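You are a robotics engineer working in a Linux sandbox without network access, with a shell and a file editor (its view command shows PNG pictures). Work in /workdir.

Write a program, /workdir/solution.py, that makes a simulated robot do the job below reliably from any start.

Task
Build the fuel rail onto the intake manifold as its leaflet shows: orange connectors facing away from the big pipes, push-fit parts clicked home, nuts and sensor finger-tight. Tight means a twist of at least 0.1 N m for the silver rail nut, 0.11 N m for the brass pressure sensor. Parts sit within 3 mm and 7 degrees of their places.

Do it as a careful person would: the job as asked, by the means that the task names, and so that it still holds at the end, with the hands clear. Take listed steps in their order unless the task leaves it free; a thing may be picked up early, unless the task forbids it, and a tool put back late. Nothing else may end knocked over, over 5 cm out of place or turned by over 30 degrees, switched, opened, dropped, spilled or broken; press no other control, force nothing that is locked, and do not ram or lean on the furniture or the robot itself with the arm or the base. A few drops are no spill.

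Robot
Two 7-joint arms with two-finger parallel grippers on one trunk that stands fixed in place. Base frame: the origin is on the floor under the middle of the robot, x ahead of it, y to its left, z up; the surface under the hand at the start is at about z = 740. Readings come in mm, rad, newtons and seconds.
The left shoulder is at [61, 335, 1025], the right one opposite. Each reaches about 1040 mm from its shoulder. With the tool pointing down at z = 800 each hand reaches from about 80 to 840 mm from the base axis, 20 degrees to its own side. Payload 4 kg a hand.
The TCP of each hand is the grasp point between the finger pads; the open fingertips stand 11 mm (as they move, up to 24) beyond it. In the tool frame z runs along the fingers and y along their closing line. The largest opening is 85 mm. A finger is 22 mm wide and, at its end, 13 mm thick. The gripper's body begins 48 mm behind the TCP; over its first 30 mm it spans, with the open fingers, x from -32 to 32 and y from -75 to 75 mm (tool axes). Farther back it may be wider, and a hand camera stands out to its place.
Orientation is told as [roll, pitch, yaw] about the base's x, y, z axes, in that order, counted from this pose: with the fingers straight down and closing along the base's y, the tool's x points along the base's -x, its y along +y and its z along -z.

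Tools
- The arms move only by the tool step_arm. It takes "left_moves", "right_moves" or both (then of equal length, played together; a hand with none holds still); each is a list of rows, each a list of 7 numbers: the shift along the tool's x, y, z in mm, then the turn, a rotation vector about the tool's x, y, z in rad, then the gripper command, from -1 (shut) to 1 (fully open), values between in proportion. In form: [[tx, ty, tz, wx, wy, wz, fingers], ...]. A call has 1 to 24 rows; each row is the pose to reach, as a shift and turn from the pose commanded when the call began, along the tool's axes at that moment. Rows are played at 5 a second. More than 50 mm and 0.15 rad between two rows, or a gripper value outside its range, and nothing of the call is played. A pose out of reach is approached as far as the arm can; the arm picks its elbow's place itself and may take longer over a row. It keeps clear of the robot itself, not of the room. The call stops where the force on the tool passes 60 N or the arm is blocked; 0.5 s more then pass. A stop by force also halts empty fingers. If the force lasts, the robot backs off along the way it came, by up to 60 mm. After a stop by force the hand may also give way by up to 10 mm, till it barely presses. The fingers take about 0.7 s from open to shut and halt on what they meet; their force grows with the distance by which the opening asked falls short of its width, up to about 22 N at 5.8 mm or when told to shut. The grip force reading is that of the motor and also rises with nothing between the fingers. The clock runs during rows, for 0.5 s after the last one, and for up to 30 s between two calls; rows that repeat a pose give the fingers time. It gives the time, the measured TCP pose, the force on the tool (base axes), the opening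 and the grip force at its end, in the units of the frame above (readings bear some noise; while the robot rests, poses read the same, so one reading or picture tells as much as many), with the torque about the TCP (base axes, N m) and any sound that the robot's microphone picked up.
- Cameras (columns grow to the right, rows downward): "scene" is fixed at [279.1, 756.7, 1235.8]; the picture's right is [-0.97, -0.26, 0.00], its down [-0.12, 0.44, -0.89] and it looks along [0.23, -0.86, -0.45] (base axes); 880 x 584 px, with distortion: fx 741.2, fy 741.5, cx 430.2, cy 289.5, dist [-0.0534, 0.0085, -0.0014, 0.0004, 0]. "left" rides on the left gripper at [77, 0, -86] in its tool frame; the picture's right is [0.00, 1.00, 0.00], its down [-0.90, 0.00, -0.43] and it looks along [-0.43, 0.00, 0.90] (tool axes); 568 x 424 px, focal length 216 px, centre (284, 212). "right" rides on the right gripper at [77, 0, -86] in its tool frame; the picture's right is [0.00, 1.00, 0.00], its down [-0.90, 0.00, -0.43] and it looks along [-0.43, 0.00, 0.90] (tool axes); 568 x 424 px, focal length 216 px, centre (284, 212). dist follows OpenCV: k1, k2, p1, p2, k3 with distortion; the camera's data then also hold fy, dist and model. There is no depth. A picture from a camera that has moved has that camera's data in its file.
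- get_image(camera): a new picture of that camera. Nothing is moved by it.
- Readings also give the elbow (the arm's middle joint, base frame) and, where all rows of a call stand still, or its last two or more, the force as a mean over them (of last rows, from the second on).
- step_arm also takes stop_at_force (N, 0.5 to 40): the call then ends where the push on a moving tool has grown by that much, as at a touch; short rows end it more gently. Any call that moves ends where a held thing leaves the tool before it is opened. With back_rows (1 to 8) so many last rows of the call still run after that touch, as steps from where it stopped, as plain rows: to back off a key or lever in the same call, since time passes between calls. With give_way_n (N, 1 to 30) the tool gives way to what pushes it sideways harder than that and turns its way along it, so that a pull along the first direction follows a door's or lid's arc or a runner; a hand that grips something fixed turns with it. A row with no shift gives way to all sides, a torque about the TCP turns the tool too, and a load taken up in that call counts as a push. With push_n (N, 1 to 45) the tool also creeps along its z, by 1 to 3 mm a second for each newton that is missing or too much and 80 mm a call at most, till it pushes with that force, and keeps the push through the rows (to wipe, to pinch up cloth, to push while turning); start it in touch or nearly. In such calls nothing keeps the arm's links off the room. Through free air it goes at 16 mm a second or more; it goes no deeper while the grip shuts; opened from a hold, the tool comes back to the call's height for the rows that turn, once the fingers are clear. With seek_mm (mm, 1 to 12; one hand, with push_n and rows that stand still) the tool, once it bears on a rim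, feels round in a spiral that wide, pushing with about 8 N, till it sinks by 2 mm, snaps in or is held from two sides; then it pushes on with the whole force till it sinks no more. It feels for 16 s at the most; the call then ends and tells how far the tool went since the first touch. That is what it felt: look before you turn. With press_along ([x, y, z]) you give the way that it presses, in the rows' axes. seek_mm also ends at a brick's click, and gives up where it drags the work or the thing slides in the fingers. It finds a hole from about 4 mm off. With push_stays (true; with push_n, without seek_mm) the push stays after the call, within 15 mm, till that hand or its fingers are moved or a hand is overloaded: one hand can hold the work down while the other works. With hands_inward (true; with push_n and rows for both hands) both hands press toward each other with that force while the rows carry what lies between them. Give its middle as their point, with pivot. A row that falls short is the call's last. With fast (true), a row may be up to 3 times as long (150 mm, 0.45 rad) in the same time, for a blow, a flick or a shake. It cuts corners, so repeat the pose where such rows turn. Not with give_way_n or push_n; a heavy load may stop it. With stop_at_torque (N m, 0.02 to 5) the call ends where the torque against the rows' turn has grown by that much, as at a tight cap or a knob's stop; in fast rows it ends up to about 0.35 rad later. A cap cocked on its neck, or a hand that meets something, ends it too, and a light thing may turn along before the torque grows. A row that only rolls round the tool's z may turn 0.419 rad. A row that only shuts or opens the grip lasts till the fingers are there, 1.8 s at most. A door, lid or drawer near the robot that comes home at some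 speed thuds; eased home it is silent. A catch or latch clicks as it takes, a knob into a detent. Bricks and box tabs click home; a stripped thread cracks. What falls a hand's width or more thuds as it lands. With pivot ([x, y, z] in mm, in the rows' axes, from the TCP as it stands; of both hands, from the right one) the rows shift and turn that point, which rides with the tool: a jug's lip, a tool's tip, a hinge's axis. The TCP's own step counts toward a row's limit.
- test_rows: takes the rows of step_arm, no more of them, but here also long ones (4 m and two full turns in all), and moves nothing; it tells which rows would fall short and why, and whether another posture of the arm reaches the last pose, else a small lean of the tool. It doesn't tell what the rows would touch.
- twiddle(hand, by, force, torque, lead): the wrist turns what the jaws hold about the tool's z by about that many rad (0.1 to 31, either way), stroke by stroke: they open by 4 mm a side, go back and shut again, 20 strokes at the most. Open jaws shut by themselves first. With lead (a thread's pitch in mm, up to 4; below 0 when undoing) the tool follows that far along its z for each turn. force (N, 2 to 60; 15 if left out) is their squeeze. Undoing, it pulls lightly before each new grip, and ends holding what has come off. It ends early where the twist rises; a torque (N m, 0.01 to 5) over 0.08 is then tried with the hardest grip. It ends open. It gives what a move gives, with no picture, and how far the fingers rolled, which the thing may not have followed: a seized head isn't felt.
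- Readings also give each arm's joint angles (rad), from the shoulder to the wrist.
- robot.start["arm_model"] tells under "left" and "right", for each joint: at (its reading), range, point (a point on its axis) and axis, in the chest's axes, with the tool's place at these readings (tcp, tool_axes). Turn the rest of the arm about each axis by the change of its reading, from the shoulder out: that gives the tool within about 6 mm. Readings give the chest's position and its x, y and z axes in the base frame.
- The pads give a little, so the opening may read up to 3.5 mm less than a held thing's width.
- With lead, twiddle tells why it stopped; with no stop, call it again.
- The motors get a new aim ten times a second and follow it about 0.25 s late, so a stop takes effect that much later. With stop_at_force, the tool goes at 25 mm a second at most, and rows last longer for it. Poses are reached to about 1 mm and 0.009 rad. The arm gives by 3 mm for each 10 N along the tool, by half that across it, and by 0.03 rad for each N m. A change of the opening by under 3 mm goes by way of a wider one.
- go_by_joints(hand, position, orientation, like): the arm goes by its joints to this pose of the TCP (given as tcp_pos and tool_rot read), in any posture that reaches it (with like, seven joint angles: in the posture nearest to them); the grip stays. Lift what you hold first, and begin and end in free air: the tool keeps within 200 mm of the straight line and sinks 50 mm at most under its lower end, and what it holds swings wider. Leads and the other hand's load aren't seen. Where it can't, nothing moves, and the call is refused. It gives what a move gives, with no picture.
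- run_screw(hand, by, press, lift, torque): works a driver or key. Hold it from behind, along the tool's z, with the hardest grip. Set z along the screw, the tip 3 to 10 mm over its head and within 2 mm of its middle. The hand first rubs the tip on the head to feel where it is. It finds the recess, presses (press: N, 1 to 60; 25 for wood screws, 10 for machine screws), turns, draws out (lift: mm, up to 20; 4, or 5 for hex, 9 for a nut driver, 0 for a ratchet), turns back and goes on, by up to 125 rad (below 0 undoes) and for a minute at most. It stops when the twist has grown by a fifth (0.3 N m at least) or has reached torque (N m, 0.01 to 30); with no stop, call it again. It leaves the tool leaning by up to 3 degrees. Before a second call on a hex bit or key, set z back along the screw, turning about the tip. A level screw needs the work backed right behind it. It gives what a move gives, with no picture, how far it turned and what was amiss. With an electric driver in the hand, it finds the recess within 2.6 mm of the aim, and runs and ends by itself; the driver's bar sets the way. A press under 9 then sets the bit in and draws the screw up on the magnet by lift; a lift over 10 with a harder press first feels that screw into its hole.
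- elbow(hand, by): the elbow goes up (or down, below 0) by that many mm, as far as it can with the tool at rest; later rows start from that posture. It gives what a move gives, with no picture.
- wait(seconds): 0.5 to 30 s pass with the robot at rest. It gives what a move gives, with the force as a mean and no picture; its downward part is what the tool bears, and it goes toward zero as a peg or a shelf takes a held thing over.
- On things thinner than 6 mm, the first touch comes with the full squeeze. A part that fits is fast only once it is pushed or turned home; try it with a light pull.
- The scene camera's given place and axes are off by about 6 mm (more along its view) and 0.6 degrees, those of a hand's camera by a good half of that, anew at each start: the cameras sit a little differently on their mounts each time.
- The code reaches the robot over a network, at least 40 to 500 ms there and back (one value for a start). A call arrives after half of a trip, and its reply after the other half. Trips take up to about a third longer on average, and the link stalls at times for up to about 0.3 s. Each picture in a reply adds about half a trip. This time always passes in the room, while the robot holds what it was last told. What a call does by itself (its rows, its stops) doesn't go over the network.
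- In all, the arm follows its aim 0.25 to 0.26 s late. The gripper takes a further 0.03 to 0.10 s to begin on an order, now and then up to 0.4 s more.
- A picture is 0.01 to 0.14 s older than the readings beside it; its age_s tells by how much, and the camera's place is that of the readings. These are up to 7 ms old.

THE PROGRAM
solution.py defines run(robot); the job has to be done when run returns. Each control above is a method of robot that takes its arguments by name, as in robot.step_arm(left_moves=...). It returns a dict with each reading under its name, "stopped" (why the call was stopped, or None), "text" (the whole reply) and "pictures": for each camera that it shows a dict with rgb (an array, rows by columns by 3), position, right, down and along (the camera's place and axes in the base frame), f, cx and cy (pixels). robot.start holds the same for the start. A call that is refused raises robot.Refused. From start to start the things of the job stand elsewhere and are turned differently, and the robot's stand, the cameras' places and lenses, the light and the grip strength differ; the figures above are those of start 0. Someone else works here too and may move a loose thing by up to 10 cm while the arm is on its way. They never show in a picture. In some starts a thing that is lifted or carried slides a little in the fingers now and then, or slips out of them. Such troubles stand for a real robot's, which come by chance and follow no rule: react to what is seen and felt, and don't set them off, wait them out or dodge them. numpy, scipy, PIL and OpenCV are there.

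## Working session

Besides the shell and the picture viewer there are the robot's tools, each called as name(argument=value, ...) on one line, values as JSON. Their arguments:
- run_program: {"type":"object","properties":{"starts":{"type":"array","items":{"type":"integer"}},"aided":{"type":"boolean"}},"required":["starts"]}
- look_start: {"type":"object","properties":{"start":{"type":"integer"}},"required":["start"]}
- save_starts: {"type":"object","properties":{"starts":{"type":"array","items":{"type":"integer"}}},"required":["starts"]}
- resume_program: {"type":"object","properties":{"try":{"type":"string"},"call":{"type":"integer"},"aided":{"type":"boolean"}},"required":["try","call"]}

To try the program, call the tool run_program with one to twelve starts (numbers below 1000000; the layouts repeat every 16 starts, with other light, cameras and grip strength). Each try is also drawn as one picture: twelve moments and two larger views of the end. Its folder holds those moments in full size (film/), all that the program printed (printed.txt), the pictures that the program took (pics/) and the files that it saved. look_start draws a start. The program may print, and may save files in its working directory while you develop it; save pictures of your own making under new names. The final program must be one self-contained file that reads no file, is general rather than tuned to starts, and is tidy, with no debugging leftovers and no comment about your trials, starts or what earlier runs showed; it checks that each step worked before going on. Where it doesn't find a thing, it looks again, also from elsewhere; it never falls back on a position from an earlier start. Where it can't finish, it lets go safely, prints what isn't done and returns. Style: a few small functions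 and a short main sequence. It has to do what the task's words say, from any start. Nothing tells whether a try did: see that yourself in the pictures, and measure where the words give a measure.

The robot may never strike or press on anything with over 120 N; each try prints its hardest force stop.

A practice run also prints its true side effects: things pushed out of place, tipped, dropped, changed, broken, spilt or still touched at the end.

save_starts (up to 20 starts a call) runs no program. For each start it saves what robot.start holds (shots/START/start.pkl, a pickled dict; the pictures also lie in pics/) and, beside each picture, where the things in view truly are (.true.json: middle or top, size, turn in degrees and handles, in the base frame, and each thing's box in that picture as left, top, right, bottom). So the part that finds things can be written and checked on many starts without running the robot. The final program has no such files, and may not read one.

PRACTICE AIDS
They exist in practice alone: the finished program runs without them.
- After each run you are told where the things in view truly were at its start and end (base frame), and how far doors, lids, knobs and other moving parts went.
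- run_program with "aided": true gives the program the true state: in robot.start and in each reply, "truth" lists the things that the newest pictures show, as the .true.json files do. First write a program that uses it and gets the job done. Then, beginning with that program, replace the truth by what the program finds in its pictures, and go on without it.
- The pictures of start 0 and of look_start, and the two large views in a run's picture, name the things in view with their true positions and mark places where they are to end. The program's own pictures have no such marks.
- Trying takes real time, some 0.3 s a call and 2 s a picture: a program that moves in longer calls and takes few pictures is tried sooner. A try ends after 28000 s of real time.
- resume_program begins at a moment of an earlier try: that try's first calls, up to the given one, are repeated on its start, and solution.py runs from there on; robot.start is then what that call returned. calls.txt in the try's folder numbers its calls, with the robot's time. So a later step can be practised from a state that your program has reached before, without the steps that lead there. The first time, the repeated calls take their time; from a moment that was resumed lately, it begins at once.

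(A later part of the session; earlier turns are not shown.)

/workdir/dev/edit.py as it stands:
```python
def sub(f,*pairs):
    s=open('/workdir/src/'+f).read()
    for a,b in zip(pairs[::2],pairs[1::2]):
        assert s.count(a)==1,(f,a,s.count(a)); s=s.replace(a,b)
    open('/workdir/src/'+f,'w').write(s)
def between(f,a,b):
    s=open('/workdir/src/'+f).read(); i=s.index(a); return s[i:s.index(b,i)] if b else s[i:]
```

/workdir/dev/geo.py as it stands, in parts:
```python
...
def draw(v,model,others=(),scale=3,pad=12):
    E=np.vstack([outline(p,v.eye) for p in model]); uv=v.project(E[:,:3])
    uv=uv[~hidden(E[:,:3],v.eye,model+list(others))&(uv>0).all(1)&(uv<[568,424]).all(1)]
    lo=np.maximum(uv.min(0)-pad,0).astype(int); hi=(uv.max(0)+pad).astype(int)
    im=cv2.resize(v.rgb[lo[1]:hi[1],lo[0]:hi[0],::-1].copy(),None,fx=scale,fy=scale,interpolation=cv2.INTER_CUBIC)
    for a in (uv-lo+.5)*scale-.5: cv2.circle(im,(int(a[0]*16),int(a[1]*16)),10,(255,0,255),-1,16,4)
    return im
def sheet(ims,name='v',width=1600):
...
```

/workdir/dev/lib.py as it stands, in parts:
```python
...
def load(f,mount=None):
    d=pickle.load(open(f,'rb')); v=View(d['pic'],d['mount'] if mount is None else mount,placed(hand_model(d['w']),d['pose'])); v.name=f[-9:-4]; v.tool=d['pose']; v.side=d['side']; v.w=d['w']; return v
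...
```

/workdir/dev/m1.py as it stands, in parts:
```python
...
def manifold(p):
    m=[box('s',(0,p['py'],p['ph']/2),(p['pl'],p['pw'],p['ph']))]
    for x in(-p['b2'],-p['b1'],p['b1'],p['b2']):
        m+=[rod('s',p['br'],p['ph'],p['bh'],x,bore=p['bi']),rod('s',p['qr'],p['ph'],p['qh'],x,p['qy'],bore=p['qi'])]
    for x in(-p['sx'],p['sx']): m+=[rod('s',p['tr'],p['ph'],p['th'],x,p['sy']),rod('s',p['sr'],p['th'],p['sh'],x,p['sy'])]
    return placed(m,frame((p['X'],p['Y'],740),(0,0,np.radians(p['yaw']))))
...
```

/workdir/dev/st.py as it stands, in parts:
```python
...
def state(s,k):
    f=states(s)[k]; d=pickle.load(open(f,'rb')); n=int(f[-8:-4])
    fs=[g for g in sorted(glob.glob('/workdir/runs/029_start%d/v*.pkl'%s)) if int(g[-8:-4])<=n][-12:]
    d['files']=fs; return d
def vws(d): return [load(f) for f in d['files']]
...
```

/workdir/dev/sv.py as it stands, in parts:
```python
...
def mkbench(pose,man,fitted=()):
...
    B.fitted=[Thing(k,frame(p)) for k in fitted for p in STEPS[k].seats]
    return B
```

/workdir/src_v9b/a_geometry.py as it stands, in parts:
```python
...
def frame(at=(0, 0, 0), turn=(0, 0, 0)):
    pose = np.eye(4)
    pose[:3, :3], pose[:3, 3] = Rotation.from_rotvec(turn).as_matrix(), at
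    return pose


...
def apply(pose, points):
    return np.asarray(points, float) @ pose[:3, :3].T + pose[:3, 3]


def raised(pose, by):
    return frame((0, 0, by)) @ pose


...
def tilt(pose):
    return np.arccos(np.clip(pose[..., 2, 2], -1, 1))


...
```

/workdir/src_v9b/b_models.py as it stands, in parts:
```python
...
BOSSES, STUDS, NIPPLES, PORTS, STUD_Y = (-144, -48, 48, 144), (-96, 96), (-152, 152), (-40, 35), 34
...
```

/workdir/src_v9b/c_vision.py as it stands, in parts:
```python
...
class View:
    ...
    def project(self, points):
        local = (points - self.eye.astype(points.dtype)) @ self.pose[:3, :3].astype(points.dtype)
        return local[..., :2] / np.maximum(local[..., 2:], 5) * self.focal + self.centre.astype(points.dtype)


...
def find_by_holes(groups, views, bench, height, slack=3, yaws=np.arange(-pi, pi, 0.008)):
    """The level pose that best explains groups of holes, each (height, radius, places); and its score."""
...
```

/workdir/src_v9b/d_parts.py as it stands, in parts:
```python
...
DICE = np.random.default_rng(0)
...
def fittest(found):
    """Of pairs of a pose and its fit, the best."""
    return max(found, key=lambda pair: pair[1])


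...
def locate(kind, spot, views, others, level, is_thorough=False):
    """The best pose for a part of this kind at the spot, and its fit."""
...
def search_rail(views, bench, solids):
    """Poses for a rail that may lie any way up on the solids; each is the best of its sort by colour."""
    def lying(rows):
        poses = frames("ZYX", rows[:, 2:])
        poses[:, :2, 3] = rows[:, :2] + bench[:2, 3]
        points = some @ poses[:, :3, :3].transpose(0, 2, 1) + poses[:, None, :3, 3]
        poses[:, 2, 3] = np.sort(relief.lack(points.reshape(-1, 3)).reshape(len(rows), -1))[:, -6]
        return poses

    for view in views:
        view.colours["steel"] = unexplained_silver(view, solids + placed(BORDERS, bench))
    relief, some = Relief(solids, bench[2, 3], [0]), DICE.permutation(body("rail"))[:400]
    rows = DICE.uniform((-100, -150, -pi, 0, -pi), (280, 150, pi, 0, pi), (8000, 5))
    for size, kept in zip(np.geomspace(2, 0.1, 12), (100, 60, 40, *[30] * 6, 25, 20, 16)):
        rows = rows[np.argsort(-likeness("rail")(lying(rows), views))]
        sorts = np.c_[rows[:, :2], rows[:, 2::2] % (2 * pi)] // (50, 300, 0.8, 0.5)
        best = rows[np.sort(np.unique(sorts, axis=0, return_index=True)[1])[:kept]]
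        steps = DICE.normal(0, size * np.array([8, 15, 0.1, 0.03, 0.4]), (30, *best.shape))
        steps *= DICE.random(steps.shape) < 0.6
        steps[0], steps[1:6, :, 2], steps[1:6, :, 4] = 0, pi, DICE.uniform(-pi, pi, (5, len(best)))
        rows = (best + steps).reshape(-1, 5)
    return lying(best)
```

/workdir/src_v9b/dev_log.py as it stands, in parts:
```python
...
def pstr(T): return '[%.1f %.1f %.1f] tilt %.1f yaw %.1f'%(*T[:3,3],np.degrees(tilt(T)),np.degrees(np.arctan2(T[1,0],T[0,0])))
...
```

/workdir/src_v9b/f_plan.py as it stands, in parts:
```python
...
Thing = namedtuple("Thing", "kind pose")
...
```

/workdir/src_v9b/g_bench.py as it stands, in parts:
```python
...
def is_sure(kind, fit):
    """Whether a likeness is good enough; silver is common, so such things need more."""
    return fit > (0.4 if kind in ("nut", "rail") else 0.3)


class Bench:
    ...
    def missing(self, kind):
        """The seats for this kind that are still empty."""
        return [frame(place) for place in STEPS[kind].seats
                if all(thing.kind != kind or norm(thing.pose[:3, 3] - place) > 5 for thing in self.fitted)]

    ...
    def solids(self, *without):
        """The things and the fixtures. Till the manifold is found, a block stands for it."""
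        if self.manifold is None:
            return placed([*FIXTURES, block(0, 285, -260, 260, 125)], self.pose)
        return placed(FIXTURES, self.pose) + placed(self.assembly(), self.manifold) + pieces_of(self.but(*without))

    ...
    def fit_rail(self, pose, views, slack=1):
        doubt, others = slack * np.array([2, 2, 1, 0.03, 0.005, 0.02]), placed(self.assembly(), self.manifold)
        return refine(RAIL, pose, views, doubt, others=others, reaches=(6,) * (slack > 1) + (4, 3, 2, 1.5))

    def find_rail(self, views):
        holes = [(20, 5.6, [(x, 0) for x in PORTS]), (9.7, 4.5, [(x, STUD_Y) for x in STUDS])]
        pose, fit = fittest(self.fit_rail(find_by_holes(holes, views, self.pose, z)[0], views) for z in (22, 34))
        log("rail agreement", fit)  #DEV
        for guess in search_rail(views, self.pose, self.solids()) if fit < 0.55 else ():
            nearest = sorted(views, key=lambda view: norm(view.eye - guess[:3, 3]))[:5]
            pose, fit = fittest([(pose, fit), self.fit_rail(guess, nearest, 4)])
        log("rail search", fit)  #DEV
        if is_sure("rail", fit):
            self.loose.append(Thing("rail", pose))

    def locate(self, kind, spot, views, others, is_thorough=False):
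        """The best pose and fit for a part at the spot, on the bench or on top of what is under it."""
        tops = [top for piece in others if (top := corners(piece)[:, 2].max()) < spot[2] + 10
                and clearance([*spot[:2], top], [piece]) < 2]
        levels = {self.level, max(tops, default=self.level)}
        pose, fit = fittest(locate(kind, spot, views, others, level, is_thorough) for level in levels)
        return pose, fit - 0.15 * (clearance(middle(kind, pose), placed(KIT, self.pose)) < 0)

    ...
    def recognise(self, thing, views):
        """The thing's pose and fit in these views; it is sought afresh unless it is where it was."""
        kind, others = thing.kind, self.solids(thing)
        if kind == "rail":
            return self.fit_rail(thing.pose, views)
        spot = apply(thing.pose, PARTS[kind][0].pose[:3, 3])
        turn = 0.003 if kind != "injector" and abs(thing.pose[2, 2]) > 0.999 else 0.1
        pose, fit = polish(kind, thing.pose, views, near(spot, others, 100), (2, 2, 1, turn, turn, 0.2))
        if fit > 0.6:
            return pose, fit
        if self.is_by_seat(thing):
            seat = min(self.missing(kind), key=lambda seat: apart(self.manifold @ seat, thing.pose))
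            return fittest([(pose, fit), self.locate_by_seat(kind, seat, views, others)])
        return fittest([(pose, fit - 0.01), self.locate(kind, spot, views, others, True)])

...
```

```bash
cd /workdir; cat dev/st.py dev/st7.py dev/st3.py; cat dev/par.sh dev/p2.py
```

```text
exec(open('/workdir/dev/sv.py').read())
def states(s): return sorted(glob.glob('/workdir/runs/029_start%d/s0*.pkl'%s))
def state(s,k):
    f=states(s)[k]; d=pickle.load(open(f,'rb')); n=int(f[-8:-4])
    fs=[g for g in sorted(glob.glob('/workdir/runs/029_start%d/v*.pkl'%s)) if int(g[-8:-4])<=n][-12:]
    d['files']=fs; return d
def vws(d): return [load(f) for f in d['files']]
mid=lambda t:apply(t[1],(body(t[0]).min(0)+body(t[0]).max(0))/2)
def errors(loose,d):
    miss=[(k,c,tl) for k,c,tl in d['truth'] if c[2]>700 and all(t[0]!=k or norm(mid(t)-c)>(12 if k in KEYED else 6) for t in loose)]
    false=[t for t in loose if all(t[0]!=k or norm(mid(t)-c)>12 for k,c,_ in d['truth'])]
    return miss,false
exec(open('/workdir/dev/st.py').read())
R=[]
for s in (0,1,2,3,5,6,8,9,12,13,14,15):
    last=None
    for k in range(len(states(s))):
        d=state(s,k); tr=[t for t in d['truth'] if t[0]=='rail']
        if not tr: continue
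        c,tl=np.array(tr[0][1]),tr[0][2]; got=[t for t in d['loose'] if t[0]=='rail']; ok=bool(got) and norm(mid(got[0])-c)<4
        if k and (norm(c-last[0])>6 or abs(tl-last[1])>5): R.append([s,k,c,tl,[]])
        if R and R[-1][0]==s: R[-1][4].append(int(ok))
        last=c,tl
for i,r in enumerate(R): print(i,r[0],r[1],apply(inv(state(r[0],r[1])['man']),r[2]).round(),r[3],r[4])
pickle.dump(R,open('/workdir/dev/rails.pkl','wb'))
# st3.py case... : re-find the missed kind offline, other things as the run knew them
exec(open('/workdir/dev/st.py').read())
cases=pickle.load(open('/workdir/dev/cases.pkl','rb'))
def bench_of(s,k,kind):
    d=state(s,k); d0=state(s,0); B=mkbench(d['pose'],d['man']); B.first_views=vws(d0); B.first_things=[Thing(*t) for t in d0['loose']]
    _,false=errors(d['loose'],d)
    B.loose=[Thing(*t) for t in d['loose'] if t[0] in('nut','cap') and t[0]!=kind and t[1][0,3]>d['pose'][0,3]-110 and t[1][2,3]<760 or all(t is not f for f in false)]
    return B,d
if __name__=='__main__':
  for i in map(int,sys.argv[1:]):
    s,k,kind,c,tl=cases[i]; B,d=bench_of(s,k,kind); vs=vws(d); t0=time.time()
    print('== case',i,kind,apply(inv(B.pose),c).round(),tl,'wanted',B.wanted(kind)); n=len(B.loose)
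    B.find_rail(vs) if kind=='rail' else B.find_parts(kind,vs)
    print('  ->',[(np.round(mid(t)-c,1).tolist(),round(np.degrees(tilt(t.pose)))) for t in B.loose[n:]],'%.0f s'%(time.time()-t0),flush=True)
python3 -u dev/$1 0 1 2 3 4 5 6 7 > /tmp/o1 2>&1 & python3 -u dev/$1 8 9 10 11 12 13 14 15 > /tmp/o2 2>&1; wait; cat /tmp/o1 /tmp/o2
exec(open('/workdir/dev/lib.py').read())
def log_reply(*a): pass
class R: start={f'{s}_{k}':v for s in('left','right') for k,v in dict(tcp_pos=(400,0,1000),tool_rot=(0,0,0),gripper_width=85,**{'joint angles':[0]*7}).items()}
def mstr(p,mv):
    a,b=p@mv.hold,mv.goal@mv.hold
    return '%s%d %.0f>%.0f%s'%(mv.arm.side[0],mv.width,180-np.degrees(tilt(a)),180-np.degrees(tilt(b)),' T%.1f'%mv.tightness if mv.tightness>.5 else '')
def offline(s):
    B=Bench(R); vs,B.pose=survey(s); sv=vs[6:12]+vs[17:]; f='/workdir/dev/w%d.pkl'%s
    if os.path.exists(f): B.manifold,L=pickle.load(open(f,'rb')); B.loose=[Thing(*t) for t in L]; return B
    B.find_manifold(sv); B.find_rail(sv)
    for kind in ("injector", "damper", "sensor", "spacer", "cap", "grommet", "nut"): B.find_parts(kind,sv)
    pickle.dump((B.manifold,[tuple(t) for t in B.loose]),open(f,'wb')); return B
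FITS=[]
def log(*a):
    FITS.append(a)
    if a[0] in('ASIDE','TROUBLE'): OUT.append(' '.join(map(str,a)))
Bench.examine=lambda self,thing,*a: thing
def take(bench,thing,move):
    bench.loose=bench.but(thing); OUT.append(thing.kind[:3]+' '+mstr(thing.pose,move)); return np.eye(4)
def draw_in(*a): pass
def put_down(bench,kind,held,move): bench.loose.append(Thing(kind,raised(move.goal,-12*(kind=='injector' and tilt(move.goal)<.1)))); OUT[-1]+='~'
def install(bench,kind,held,move):
    bench.fitted.append(Thing(kind,inv(bench.manifold)@move.goal))
    if OUT[-1].endswith(' 0>0'): OUT.pop()
for s in map(int,sys.argv[1:]):
    OUT=[]; t0=time.time(); FITS.clear(); B=offline(s); print('S',s,'%.0fs'%(time.time()-t0),len(B.loose),' '.join('%s%.2f'%(a[-2][:3],a[-1]) for a in FITS if a[-1]<.5))
    for n in range(6):
        if not make_room(B): break
    OUT.append('|')
    for kind in STEPS:
        try:
            for n in range(20):
                advance(B,kind)
                if not B.missing(kind): break
            else: raise Trouble('loop')
        except Trouble as e:
            OUT.append('NONE %s %s'%(e,[pstr(inv(B.pose)@t.pose) for t in B.loose if t.kind==kind])); B.fitted+=[Thing(kind,p) for p in B.missing(kind)]; B.loose=[o for o in B.loose if o.kind!=kind]
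    print('   ','; '.join(OUT),'%.0fs'%(time.time()-t0))
import resource; print('RSS',resource.getrusage(0).ru_maxrss/1e3)
```

```bash
cd /workdir; cat dev/sv.py dev/lib.py dev/edit.py; python3 - <<'E'
exec(open('/workdir/dev/st.py').read())
R=pickle.load(open('/workdir/dev/rails.pkl','rb'))
for i,r in enumerate(R): print(i,r[0],r[1],apply(inv(state(r[0],r[1])['man']),r[2]).round(),r[3],r[4])
E
```

```text
exec(open('/workdir/dev/lib.py').read())
def P(x,y,z,deg): return frame((x,y,z),(0,0,np.radians(deg)))
def surveys(run):
    """(view numbers, bench pose, manifold pose) of each survey in a run's log"""
    out=[]; looks=[]; bench=None
    for l in open('/workdir/runs/%s/log.txt'%run):
        m=re.match(r'  #(\d+) look',l)
        if m: looks.append(int(m[1]))
        g=lambda: (lambda m:P(*map(float,m[1].split()),float(m[2])))(re.search(r'\[([-\d. ]*)\] tilt \S+ yaw (\S+)',l))
        if l.startswith('CALIBRATED'): bench=g()
        if l.startswith('SURVEY'): out.append((looks[-12:],bench,g()))
    return out
def views_of(run,ns): return [load('/workdir/runs/%s/v%04d.pkl'%(run,n)) for n in ns]
class FakeArm(Arm):
    def __init__(s,side):
        s.side,s.sign=side,1 if side=='left' else -1
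        s.shoulder=np.array([60,335*s.sign,1025]); s.home=s.pose=s.aim=tool((380,490*s.sign,1060),0); s.heard=''
def mkbench(pose,man,fitted=()):
    B=Bench.__new__(Bench); B.mistakes=[]; B.first_views=[]; B.first_things=[]; B.arms=[FakeArm('left'),FakeArm('right')]; B.pose,B.manifold,B.loose,B.failed_grasps,B.reliefs=pose,man,[],[],{}
    B.fitted=[Thing(k,frame(p)) for k in fitted for p in STEPS[k].seats]
    return B
import sys,glob,re,pickle,json,time,os
os.environ['OMP_NUM_THREADS']='1'
SRC=sorted(f for f in glob.glob('/workdir/src/[a-y]_*.py'))
for f in SRC: exec(compile(open(f).read(),f,'exec'))
def log(*a): print(*[np.round(x,2).tolist() if isinstance(x,np.ndarray) else round(float(x),3) if isinstance(x,(float,np.floating)) else x for x in a])
def pstr(T): return '[%.1f %.1f %.1f] tilt %.1f yaw %.1f'%(*T[:3,3],np.degrees(tilt(T)),np.degrees(np.arctan2(T[1,0],T[0,0])))
def load(f,mount=None):
    d=pickle.load(open(f,'rb')); v=View(d['pic'],d['mount'] if mount is None else mount,placed(hand_model(d['w']),d['pose'])); v.name=f[-9:-4]; v.tool=d['pose']; v.side=d['side']; v.w=d['w']; return v
def survey(s):
    d=glob.glob('/workdir/runs/009_start%d'%s)+glob.glob('/workdir/runs/010_start%d'%s); d=d[0]
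    fs=sorted(glob.glob(d+'/v*.pkl')); M={}
    for f in fs:
        p=pickle.load(open(f,'rb')); M[p['side']]=p['mount']
    vs=[load(f,M[pickle.load(open(f,'rb'))['side']]) for f in fs]
    l=[x for x in open(d+'/log.txt') if x.startswith('mount')][-1]
    b=list(map(float,re.findall(r'\[([^\]]*)\] tilt',l)[0].split()))
    return vs,frame(b)
def truth(s):
    seen={}
    for c in ['scene','left','right']:
        for t in json.load(open(f'/workdir/shots/{s}/pics/000_{c}.true.json'))['things']: seen[(t['name'],tuple(t['centre']))]=t
    return list(seen.values())
def draw(v,items,sc=2,box=None):
    im=cv2.resize(np.ascontiguousarray(v.rgb[:,:,::-1]),None,fx=sc,fy=sc,interpolation=cv2.INTER_CUBIC)
    for pieces in items:
        e=np.vstack([outline(p,v.eye) for p in pieces])[:,:3]; e=e[~hidden(e,v.eye,pieces)]
        for u in (v.project(e)+.5)*sc-.5:
            if abs(u).max()<5000: cv2.circle(im,tuple((u*16).round().astype(int)),10,(255,0,255),-1,cv2.LINE_AA,4)
    if box is not None:
        c,r=box; c=(v.project(np.array(c,float))*sc).astype(int); r=int(r*sc)
        im=cv2.getRectSubPix(im,(2*r,2*r),(float(c[0]),float(c[1])))
    cv2.putText(im,getattr(v,'name',''),(3,12),0,0.45,(0,255,255),1)
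    return im
def sheet(ims,cols,name='s'):
    H=max(i.shape[0] for i in ims);W=max(i.shape[1] for i in ims)
    ims=[np.pad(i,((0,H-i.shape[0]),(0,W-i.shape[1]),(0,0))) for i in ims]
    while len(ims)%cols: ims.append(ims[0]*0)
    cv2.imwrite('/workdir/pics/'+name+'.png',np.vstack([np.hstack(ims[i:i+cols]) for i in range(0,len(ims),cols)]))
def sub(f,*pairs):
    s=open('/workdir/src/'+f).read()
    for a,b in zip(pairs[::2],pairs[1::2]):
        assert s.count(a)==1,(f,a,s.count(a)); s=s.replace(a,b)
    open('/workdir/src/'+f,'w').write(s)
def between(f,a,b):
    s=open('/workdir/src/'+f).read(); i=s.index(a); return s[i:s.index(b,i)] if b else s[i:]
0 0 5 [ 1. 19. 65.] 15 [1]
1 0 6 [-0. 20. 99.] 17 [0, 0]
2 0 8 [ 1. 20. 66.] 17 [0]
3 0 9 [ 1. 20. 66.] 17 [1, 1]
4 0 11 [  0.  20. 103.] 20 [0, 0, 0, 0]
5 1 3 [ -2. 122.  39.] 5 [1, 0, 1, 1, 1, 0, 1, 1, 0, 0, 1, 1, 1, 1]
6 2 2 [-19.  85.  71.] 88 [0, 0, 0, 0, 0, 0, 0, 0, 0, 0, 0, 0, 0, 0]
7 3 2 [-27. 160.  31.] 99 [1, 1, 1, 1, 1, 1, 1, 1, 1, 1, 1, 1, 1]
8 5 10 [ -1.  19. 102.] 17 [0, 0, 0, 0, 0, 0, 0]
9 6 1 [-40. -23.  81.] 106 [0, 1, 0, 1, 0]
10 6 6 [-28. -35.  54.] 17 [0, 0, 1, 0, 1, 1, 1, 1, 1]
11 8 1 [-2. -7. 68.] 174 [1]
12 8 2 [  20. -111.   17.] 36 [1]
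13 8 3 [ -16. -115.   27.] 0 [1]
14 8 4 [-38.   1.  54.] 105 [0]
15 8 5 [-36. -23.  32.] 126 [1, 1, 0, 1, 1, 1, 0, 1, 1]
16 9 1 [-3. 76. 24.] 157 [1]
17 9 2 [ -4. 160.  18.] 154 [1]
18 9 3 [ -3. 160.  17.] 36 [1, 1, 1, 1, 1, 1, 1, 1, 1, 1, 1, 1]
19 12 3 [-0. 19. 70.] 17 [0, 0, 0, 0, 0, 0, 0]
20 12 10 [ 1. 19. 65.] 17 [0, 1]
21 12 12 [ -1.  19. 106.] 17 [0, 0]
22 12 14 [ 1. 19. 96.] 14 [0]
23 13 6 [-1. 19. 69.] 17 [0, 0, 0, 0, 0, 0, 1]
24 13 13 [-1. 17. 99.] 22 [0, 0, 0]
25 14 1 [-15. -18.  55.] 105 [1, 1, 1, 1, 1, 1, 1, 1, 1, 1, 1, 1, 1]
26 15 1 [ 10. 138.  27.] 0 [1]
27 15 2 [-31.  90.  50.] 117 [0, 0, 0, 0, 0, 0, 0, 0, 0, 0, 0, 0, 0]
```

```bash
cd /workdir && cat > dev/st8.py <<'E'
# st8.py idx... : crops of dropped-rail states
exec(open('/workdir/dev/st.py').read())
R=pickle.load(open('/workdir/dev/rails.pkl','rb'))
ims=[]
for i in map(int,sys.argv[1:]):
    s,k,c,tl,_=R[i]; d=state(s,k); vs=vws(d)
    vs=sorted(vs,key=lambda v:norm(v.project(c)-v.centre))[:2]
    for v in vs:
        im=draw(v,[],1); cv2.putText(im,str(i),(3,30),0,0.6,(0,255,255),2); ims.append(im[:340])
sheet(ims,3)
E
python3 dev/st8.py 1 2 4 8 21 24; cat dev/x_drop.py
```

```text
# practice only: let things fall on purpose, to test the finding and the recovery
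ARMED=[None]; TRUTH={}; NOW=[0]; RNG=[None]
_play,_note,_look,_survey=Arm.play,Arm.note,Arm.look,Bench.survey
def fall(self,poses,k):
    ARMED[0]=None; wide=self.width+8
    rows=[[*map(float,(*s[:3,3],*rotvec(s),(wide if i>=k else 0)/42.5-1))] for i,s in enumerate(inv(self.aim)@p for p in poses[:k+2])]
    self.opening=wide; self.note(self.call(self.robot.step_arm,**{f'{self.side}_moves':rows}))
    log('DROPPED',pstr(poses[k])); raise Trouble('let fall on purpose')
def play(self,poses,**options):
    if ARMED[0] is not None and self.is_holding() and not options and len(poses)>1:
        if ARMED[0]<len(poses): fall(self,poses,ARMED[0])
        ARMED[0]-=len(poses)
    return _play(self,poses,**options)
def note(self,reply,aim=None):
    NOW[0]=reply['t']; return _note(self,reply,aim)
def look(self):
    if ARMED[0] is not None and self.is_holding(): fall(self,[self.aim]*2,0)
    get=self.robot.get_image; reply=get(camera=self.side)
    for t in reply.get('truth') or (): TRUTH[(t['name'],*np.round(np.array(t['centre'])/3))]=t
    picture,self.heard=reply['pictures'][self.side],self.heard+str(reply.get('heard'))
    log_view(self,picture)
    return View(picture,self.mount,placed(hand_model(self.width),self.pose))
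NAMES={'fuel rail':'rail','injector grommet':'grommet','rail spacer':'spacer','brass pressure sensor':'sensor','red pulse damper':'damper','fuel injector':'injector','silver rail nut':'nut','yellow dust cap':'cap'}
def survey(self,offset=0):
    TRUTH.clear(); before=list(self.loose); _survey(self,offset)
    truth=[(NAMES[t['name']],t['centre'],t['tilt']) for t in TRUTH.values() if t['name'] in NAMES]
    known=self.loose+[Thing(k,self.manifold@p) for k,p in self.fitted]
    mid=lambda t:apply(t.pose,(body(t.kind).min(0)+body(t.kind).max(0))/2)
    for k,c,tl in truth:
        if all(t.kind!=k or norm(mid(t)-c)>(12 if k in KEYED else 6) for t in known): log('MISSED',k,c,tl,apply(inv(self.pose),c).round())
    for t in self.loose:
        if t.kind not in('nut','cap') and all(t.kind!=k or norm(mid(t)-c)>12 for k,c,_ in truth): log('FALSE',t.kind,pstr(t.pose))
    pickle.dump(dict(pose=self.pose,man=self.manifold,loose=[tuple(t) for t in self.loose],before=[tuple(t) for t in before],fitted=[tuple(t) for t in self.fitted],truth=truth),open('s%04d.pkl'%(CALLS[0]-2),'wb'))
Arm.play,Arm.note,Arm.look,Bench.survey=play,note,look,survey
def one_move(bench,thing):
    moves=route(bench,thing)
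    if moves:
        thing=bench.examine(thing,moves[0].arm,heading(thing.pose@moves[0].hold)); moves=route(bench,thing)
    if (not moves or moves[0].tightness>0.5) and any(set_aside(bench,o) for o in blockers(bench,thing)): return
    if not moves: log('NOWAY',thing.kind,pstr(inv(bench.pose)@thing.pose)); STUCK.append(middle(*thing)); return
    transfer(bench,thing,moves[0],put_down if moves[1:] or is_toppled(thing) else install)
    if is_toppled(Thing(thing.kind,moves[0].goal)): bench.survey()
STUCK=[]
def drops(robot):
    rng=np.random.default_rng(int(abs(robot.start['left_tcp_pos'][0]*1000+robot.start['right_tcp_pos'][1]*10)))
    bench=Bench(robot); bench.calibrate(); repeat(bench,Bench.survey); fresh=[]; rights=0
    while NOW[0]<1450:
        ok=[t for t in bench.loose if all(norm(middle(*t)-s)>8 for s in STUCK)]
        rails=[t for t in ok if t.kind=='rail']; small=[t for t in ok if t.kind!='rail']
        hard=[t for t in fresh if any(t is o for o in ok) and t.kind!='rail' and clearance(middle(*t),bench.solids(*bench.loose))<22]
        if rails and is_toppled(rails[0]) and rights<5: thing=rails[0]; ARMED[0]=None; rights+=1
        else:
            if hard: thing=hard[0]
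            elif rails and not is_toppled(rails[0]) and rng.random()<.33: thing=rails[0]; rights=0
            else: thing=small[rng.integers(len(small))]
            ARMED[0]=int(rng.integers(0,26))
        log('CYCLE',thing.kind,pstr(inv(bench.pose)@thing.pose),ARMED[0],'hard' if hard else ''); fresh=[]; old=list(bench.loose)
        try: one_move(bench,thing)
        except Trouble as trouble:
            log('TROUBLE',trouble); ARMED[0]=None
            if 'purpose' in str(trouble): bench.failed_grasps=[]
            for k in (1,-1):
                try: free_hands(bench); bench.survey(25*k*(-1)**rng.integers(2)); break
                except Trouble as trouble: log('TROUBLE',trouble)
            fresh=[t for t in bench.loose if all(o.kind!=t.kind or norm(middle(*o)-middle(*t))>10 for o in old)]
            for t in fresh: log('LANDED',t.kind,pstr(inv(bench.pose)@t.pose),'roll %.0f'%np.degrees(np.arctan2(t.pose[2,1],t.pose[2,2])))
            log('WANTED',{k:bench.wanted(k) for k in STEPS if bench.wanted(k)})
    for arm in bench.arms:
        with suppress(Trouble): bench.travel(arm,arm.home)
def run(robot):
    try: drops(robot)
    except Exception:
        import traceback; log('CRASH',traceback.format_exc())
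```

View /workdir/pics/s.png

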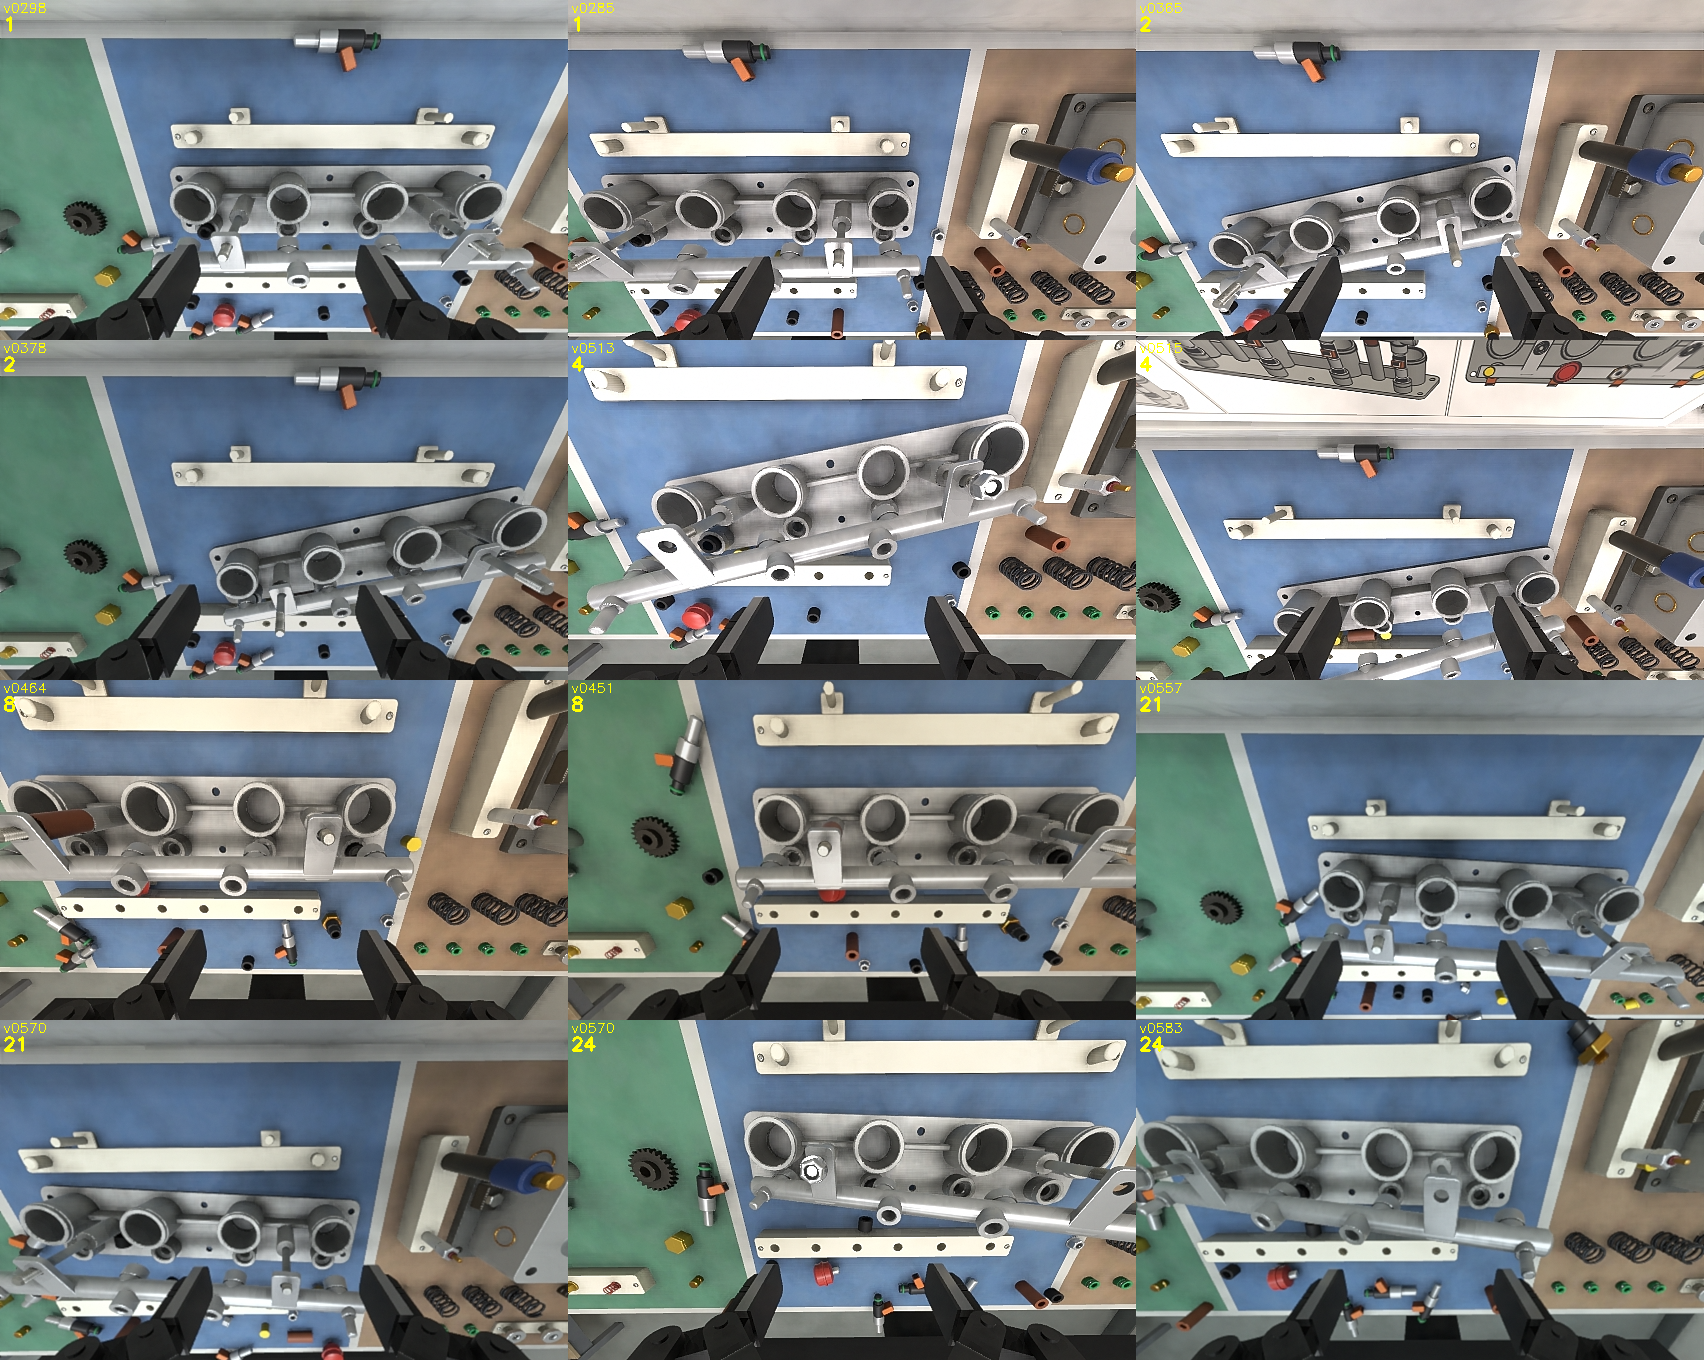

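```bash
cd /workdir && python3 - <<'E'
exec(open('dev/edit.py').read())
sub('g_bench.py', between('g_bench.py','    def find_rail(self, views):','    def locate(self, kind, spot'), '''    def rail_guesses(self, views):
        """Yields poses for the rail: upright on its stand or on the bench, on the studs, and any way up."""
        holes = [(20, 5.6, [(x, 0) for x in PORTS]), (9.7, 4.5, [(x, STUD_Y) for x in STUDS])]
        for height in (34, 22):
            yield find_by_holes(holes, views, self.pose, height)[0]
        for height, roll in product((0, 8, 16), (0, 0.25)):
            yield self.manifold @ raised(self.missing("rail")[0], height) @ frame(turn=(roll, 0, 0))
        yield from search_rail(views, self.pose, self.solids())

    def find_rail(self, views):
        best = self.pose, 0
        for guess in self.rail_guesses(views):
            nearest = sorted(views, key=lambda view: norm(view.eye - guess[:3, 3]))[:6]
            best = fittest([best, *(self.fit_rail(guess, nearest, slack) for slack in (1, 4))])
            log("rail guess", pstr(guess), best[1])  #DEV
            if best[1] > 0.55:
                break
        if is_sure("rail", best[1]):
            self.loose.append(Thing("rail", best[0]))

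''')
sub('g_bench.py','''            return self.fit_rail(thing.pose, views)
''','''            return fittest(self.fit_rail(thing.pose, views, slack) for slack in (1, 4))
''')
sub('d_parts.py','rows = DICE.uniform((-100, -150, -pi, 0, -pi), (280, 150, pi, 0, pi), (8000, 5))','rows = DICE.uniform((-100, -150, -pi, -0.2, -pi), (280, 150, pi, 0.2, pi), (8000, 5)) * [1, 1, 1, 1, 1]')
E
cat > dev/st9.py <<'E'
# st9.py idx... : find the dropped rails offline
exec(open('/workdir/dev/st.py').read())
R=pickle.load(open('/workdir/dev/rails.pkl','rb'))
L=[]
def log(*a): L.append(a)
for i in map(int,sys.argv[1:]):
    s,k,c,tl,oks=R[i]; 
    for kk in (k,k+1)[:len(oks)]:
        d=state(s,kk); vs=vws(d); B=mkbench(d['pose'],d['man']); t0=time.time(); L.clear()
        B.find_rail(vs)
        print(i,s,kk,'man',apply(inv(B.manifold),c).round(),tl,'->',[(np.round(mid(t)-c,1).tolist(),round(np.degrees(tilt(t.pose)))) for t in B.loose],len(L),'%.2f'%L[-1][-1],'%.0f s'%(time.time()-t0),flush=True)
E
(python3 dev/st9.py 1 4 5 6 7 8 9 10 11 12 > /tmp/o1 2>&1 & python3 dev/st9.py 14 15 16 17 18 21 22 24 25 27 > /tmp/o2 2>&1; wait; cat /tmp/o1 /tmp/o2)
```

```text
1 0 6 man [-0. 20. 99.] 17 -> [] 24 0.30 36 s
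1 0 7 man [ -0.  20. 100.] 17 -> [] 24 0.30 36 s
4 0 11 man [  0.  20. 103.] 20 -> [] 24 0.26 37 s
4 0 12 man [  0.  20. 103.] 20 -> [] 24 0.27 31 s
5 1 3 man [ -2. 122.  39.] 5 -> [([0.3, 0.0, -0.3], 5)] 9 0.68 24 s
5 1 4 man [ -2. 122.  39.] 5 -> [([0.2, 0.1, -0.2], 5)] 1 0.69 4 s
6 2 2 man [-19.  85.  71.] 88 -> [([-0.1, 0.6, -0.9], 87)] 10 0.56 19 s
6 2 3 man [-19.  85.  71.] 88 -> [] 24 0.19 32 s
7 3 2 man [-27. 160.  31.] 99 -> [([-0.4, -0.1, -0.8], 101)] 9 0.62 21 s
7 3 3 man [-28. 159.  31.] 99 -> [([-1.2, -0.2, -0.3], 98)] 9 0.56 22 s
8 5 10 man [ -1.  19. 102.] 17 -> [] 24 0.32 41 s
8 5 11 man [ -1.  19. 102.] 17 -> [] 24 0.32 49 s
9 6 1 man [-40. -23.  81.] 106 -> [] 24 0.36 42 s
9 6 2 man [-40. -24.  81.] 106 -> [] 24 0.31 36 s
10 6 6 man [-28. -35.  54.] 17 -> [([-0.3, 0.1, -1.0], 16)] 9 0.62 17 s
10 6 7 man [-28. -35.  54.] 17 -> [([-0.3, -0.0, -0.9], 16)] 10 0.65 18 s
11 8 1 man [-2. -7. 68.] 174 -> [([0.9, -0.4, 0.7], 174)] 18 0.56 20 s
12 8 2 man [  20. -111.   17.] 36 -> [([-0.3, -0.3, -0.5], 36)] 9 0.67 18 s
14 8 4 man [-38.   1.  54.] 105 -> [([0.4, -0.3, -0.3], 103)] 24 0.51 37 s
15 8 5 man [-36. -23.  32.] 126 -> [([0.8, 0.2, 0.2], 125)] 9 0.56 21 s
15 8 6 man [-36. -23.  32.] 126 -> [([0.7, 0.4, 0.3], 125)] 9 0.56 22 s
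16 9 1 man [-3. 76. 24.] 157 -> [([-0.3, -0.6, 0.3], 158)] 9 0.73 25 s
17 9 2 man [ -4. 160.  18.] 154 -> [([-0.1, -0.1, 0.1], 155)] 9 0.75 21 s
18 9 3 man [ -3. 160.  17.] 36 -> [([-0.8, 0.0, -0.1], 36)] 9 0.78 21 s
18 9 4 man [ -3. 160.  17.] 36 -> [([-0.8, 0.1, -0.1], 36)] 9 0.76 19 s
21 12 12 man [ -1.  19. 106.] 17 -> [([-0.2, -0.4, 1.1], 16)] 24 0.40 31 s
21 12 13 man [ -1.  19. 106.] 17 -> [([0.3, -0.7, 0.4], 17)] 24 0.49 31 s
22 12 14 man [ 1. 19. 96.] 14 -> [] 24 0.21 33 s
24 13 13 man [-1. 17. 99.] 22 -> [] 24 0.24 42 s
24 13 14 man [-1. 17. 99.] 22 -> [] 24 0.28 47 s
25 14 1 man [-15. -18.  55.] 105 -> [([0.8, 0.1, -1.2], 104)] 10 0.57 26 s
25 14 2 man [-15. -18.  55.] 105 -> [([0.9, 0.2, -1.0], 104)] 9 0.56 22 s
27 15 2 man [-31.  90.  50.] 117 -> [([0.2, -0.9, 0.3], 118)] 10 0.57 26 s
27 15 3 man [-31.  90.  50.] 117 -> [] 24 0.25 32 s
```

```bash
cd /workdir && cat > dev/st10.py <<'E'
exec(open('/workdir/dev/st.py').read())
R=pickle.load(open('/workdir/dev/rails.pkl','rb'))
for i in (1,4,8,21,24):
    s,k,c,tl,oks=R[i]; d=state(s,k); vs=vws(d); B=mkbench(d['pose'],d['man']); print(i,apply(inv(B.manifold),c).round(),tl)
    for roll in (0,0.15,0.3):
        out=[]
        for h in (-20,-15,-10,-5,0,5):
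            g=B.manifold@raised(B.missing('rail')[0],h)@frame(turn=(roll,0,0))
            nearest = sorted(vs, key=lambda view: norm(view.eye - g[:3, 3]))[:6]
            p,f=B.fit_rail(g,nearest,4); out.append('%.2f'%f)
        print('  ',roll,*out)
E
python3 dev/st10.py
```

```text
1 [-0. 20. 99.] 17
   0 0.30 0.29 0.33 0.31 0.30 0.28
   0.15 0.26 0.39 0.58 0.48 0.30 0.25
   0.3 0.30 0.40 0.41 0.34 0.26 0.23
4 [  0.  20. 103.] 20
   0 0.26 0.27 0.28 0.23 0.23 0.22
   0.15 0.25 0.26 0.24 0.22 0.22 0.21
   0.3 0.26 0.23 0.23 0.25 0.24 0.24
8 [ -1.  19. 102.] 17
   0 0.26 0.30 0.43 0.40 0.32 0.27
   0.15 0.26 0.40 0.64 0.64 0.29 0.27
   0.3 0.34 0.62 0.64 0.61 0.26 0.25
21 [ -1.  19. 106.] 17
   0 0.20 0.23 0.24 0.29 0.28 0.24
   0.15 0.20 0.22 0.25 0.52 0.44 0.26
   0.3 0.16 0.24 0.29 0.33 0.29 0.21
24 [-1. 17. 99.] 22
   0 0.25 0.25 0.26 0.21 0.23 0.21
   0.15 0.26 0.25 0.25 0.21 0.23 0.23
   0.3 0.26 0.22 0.26 0.23 0.21 0.22
```

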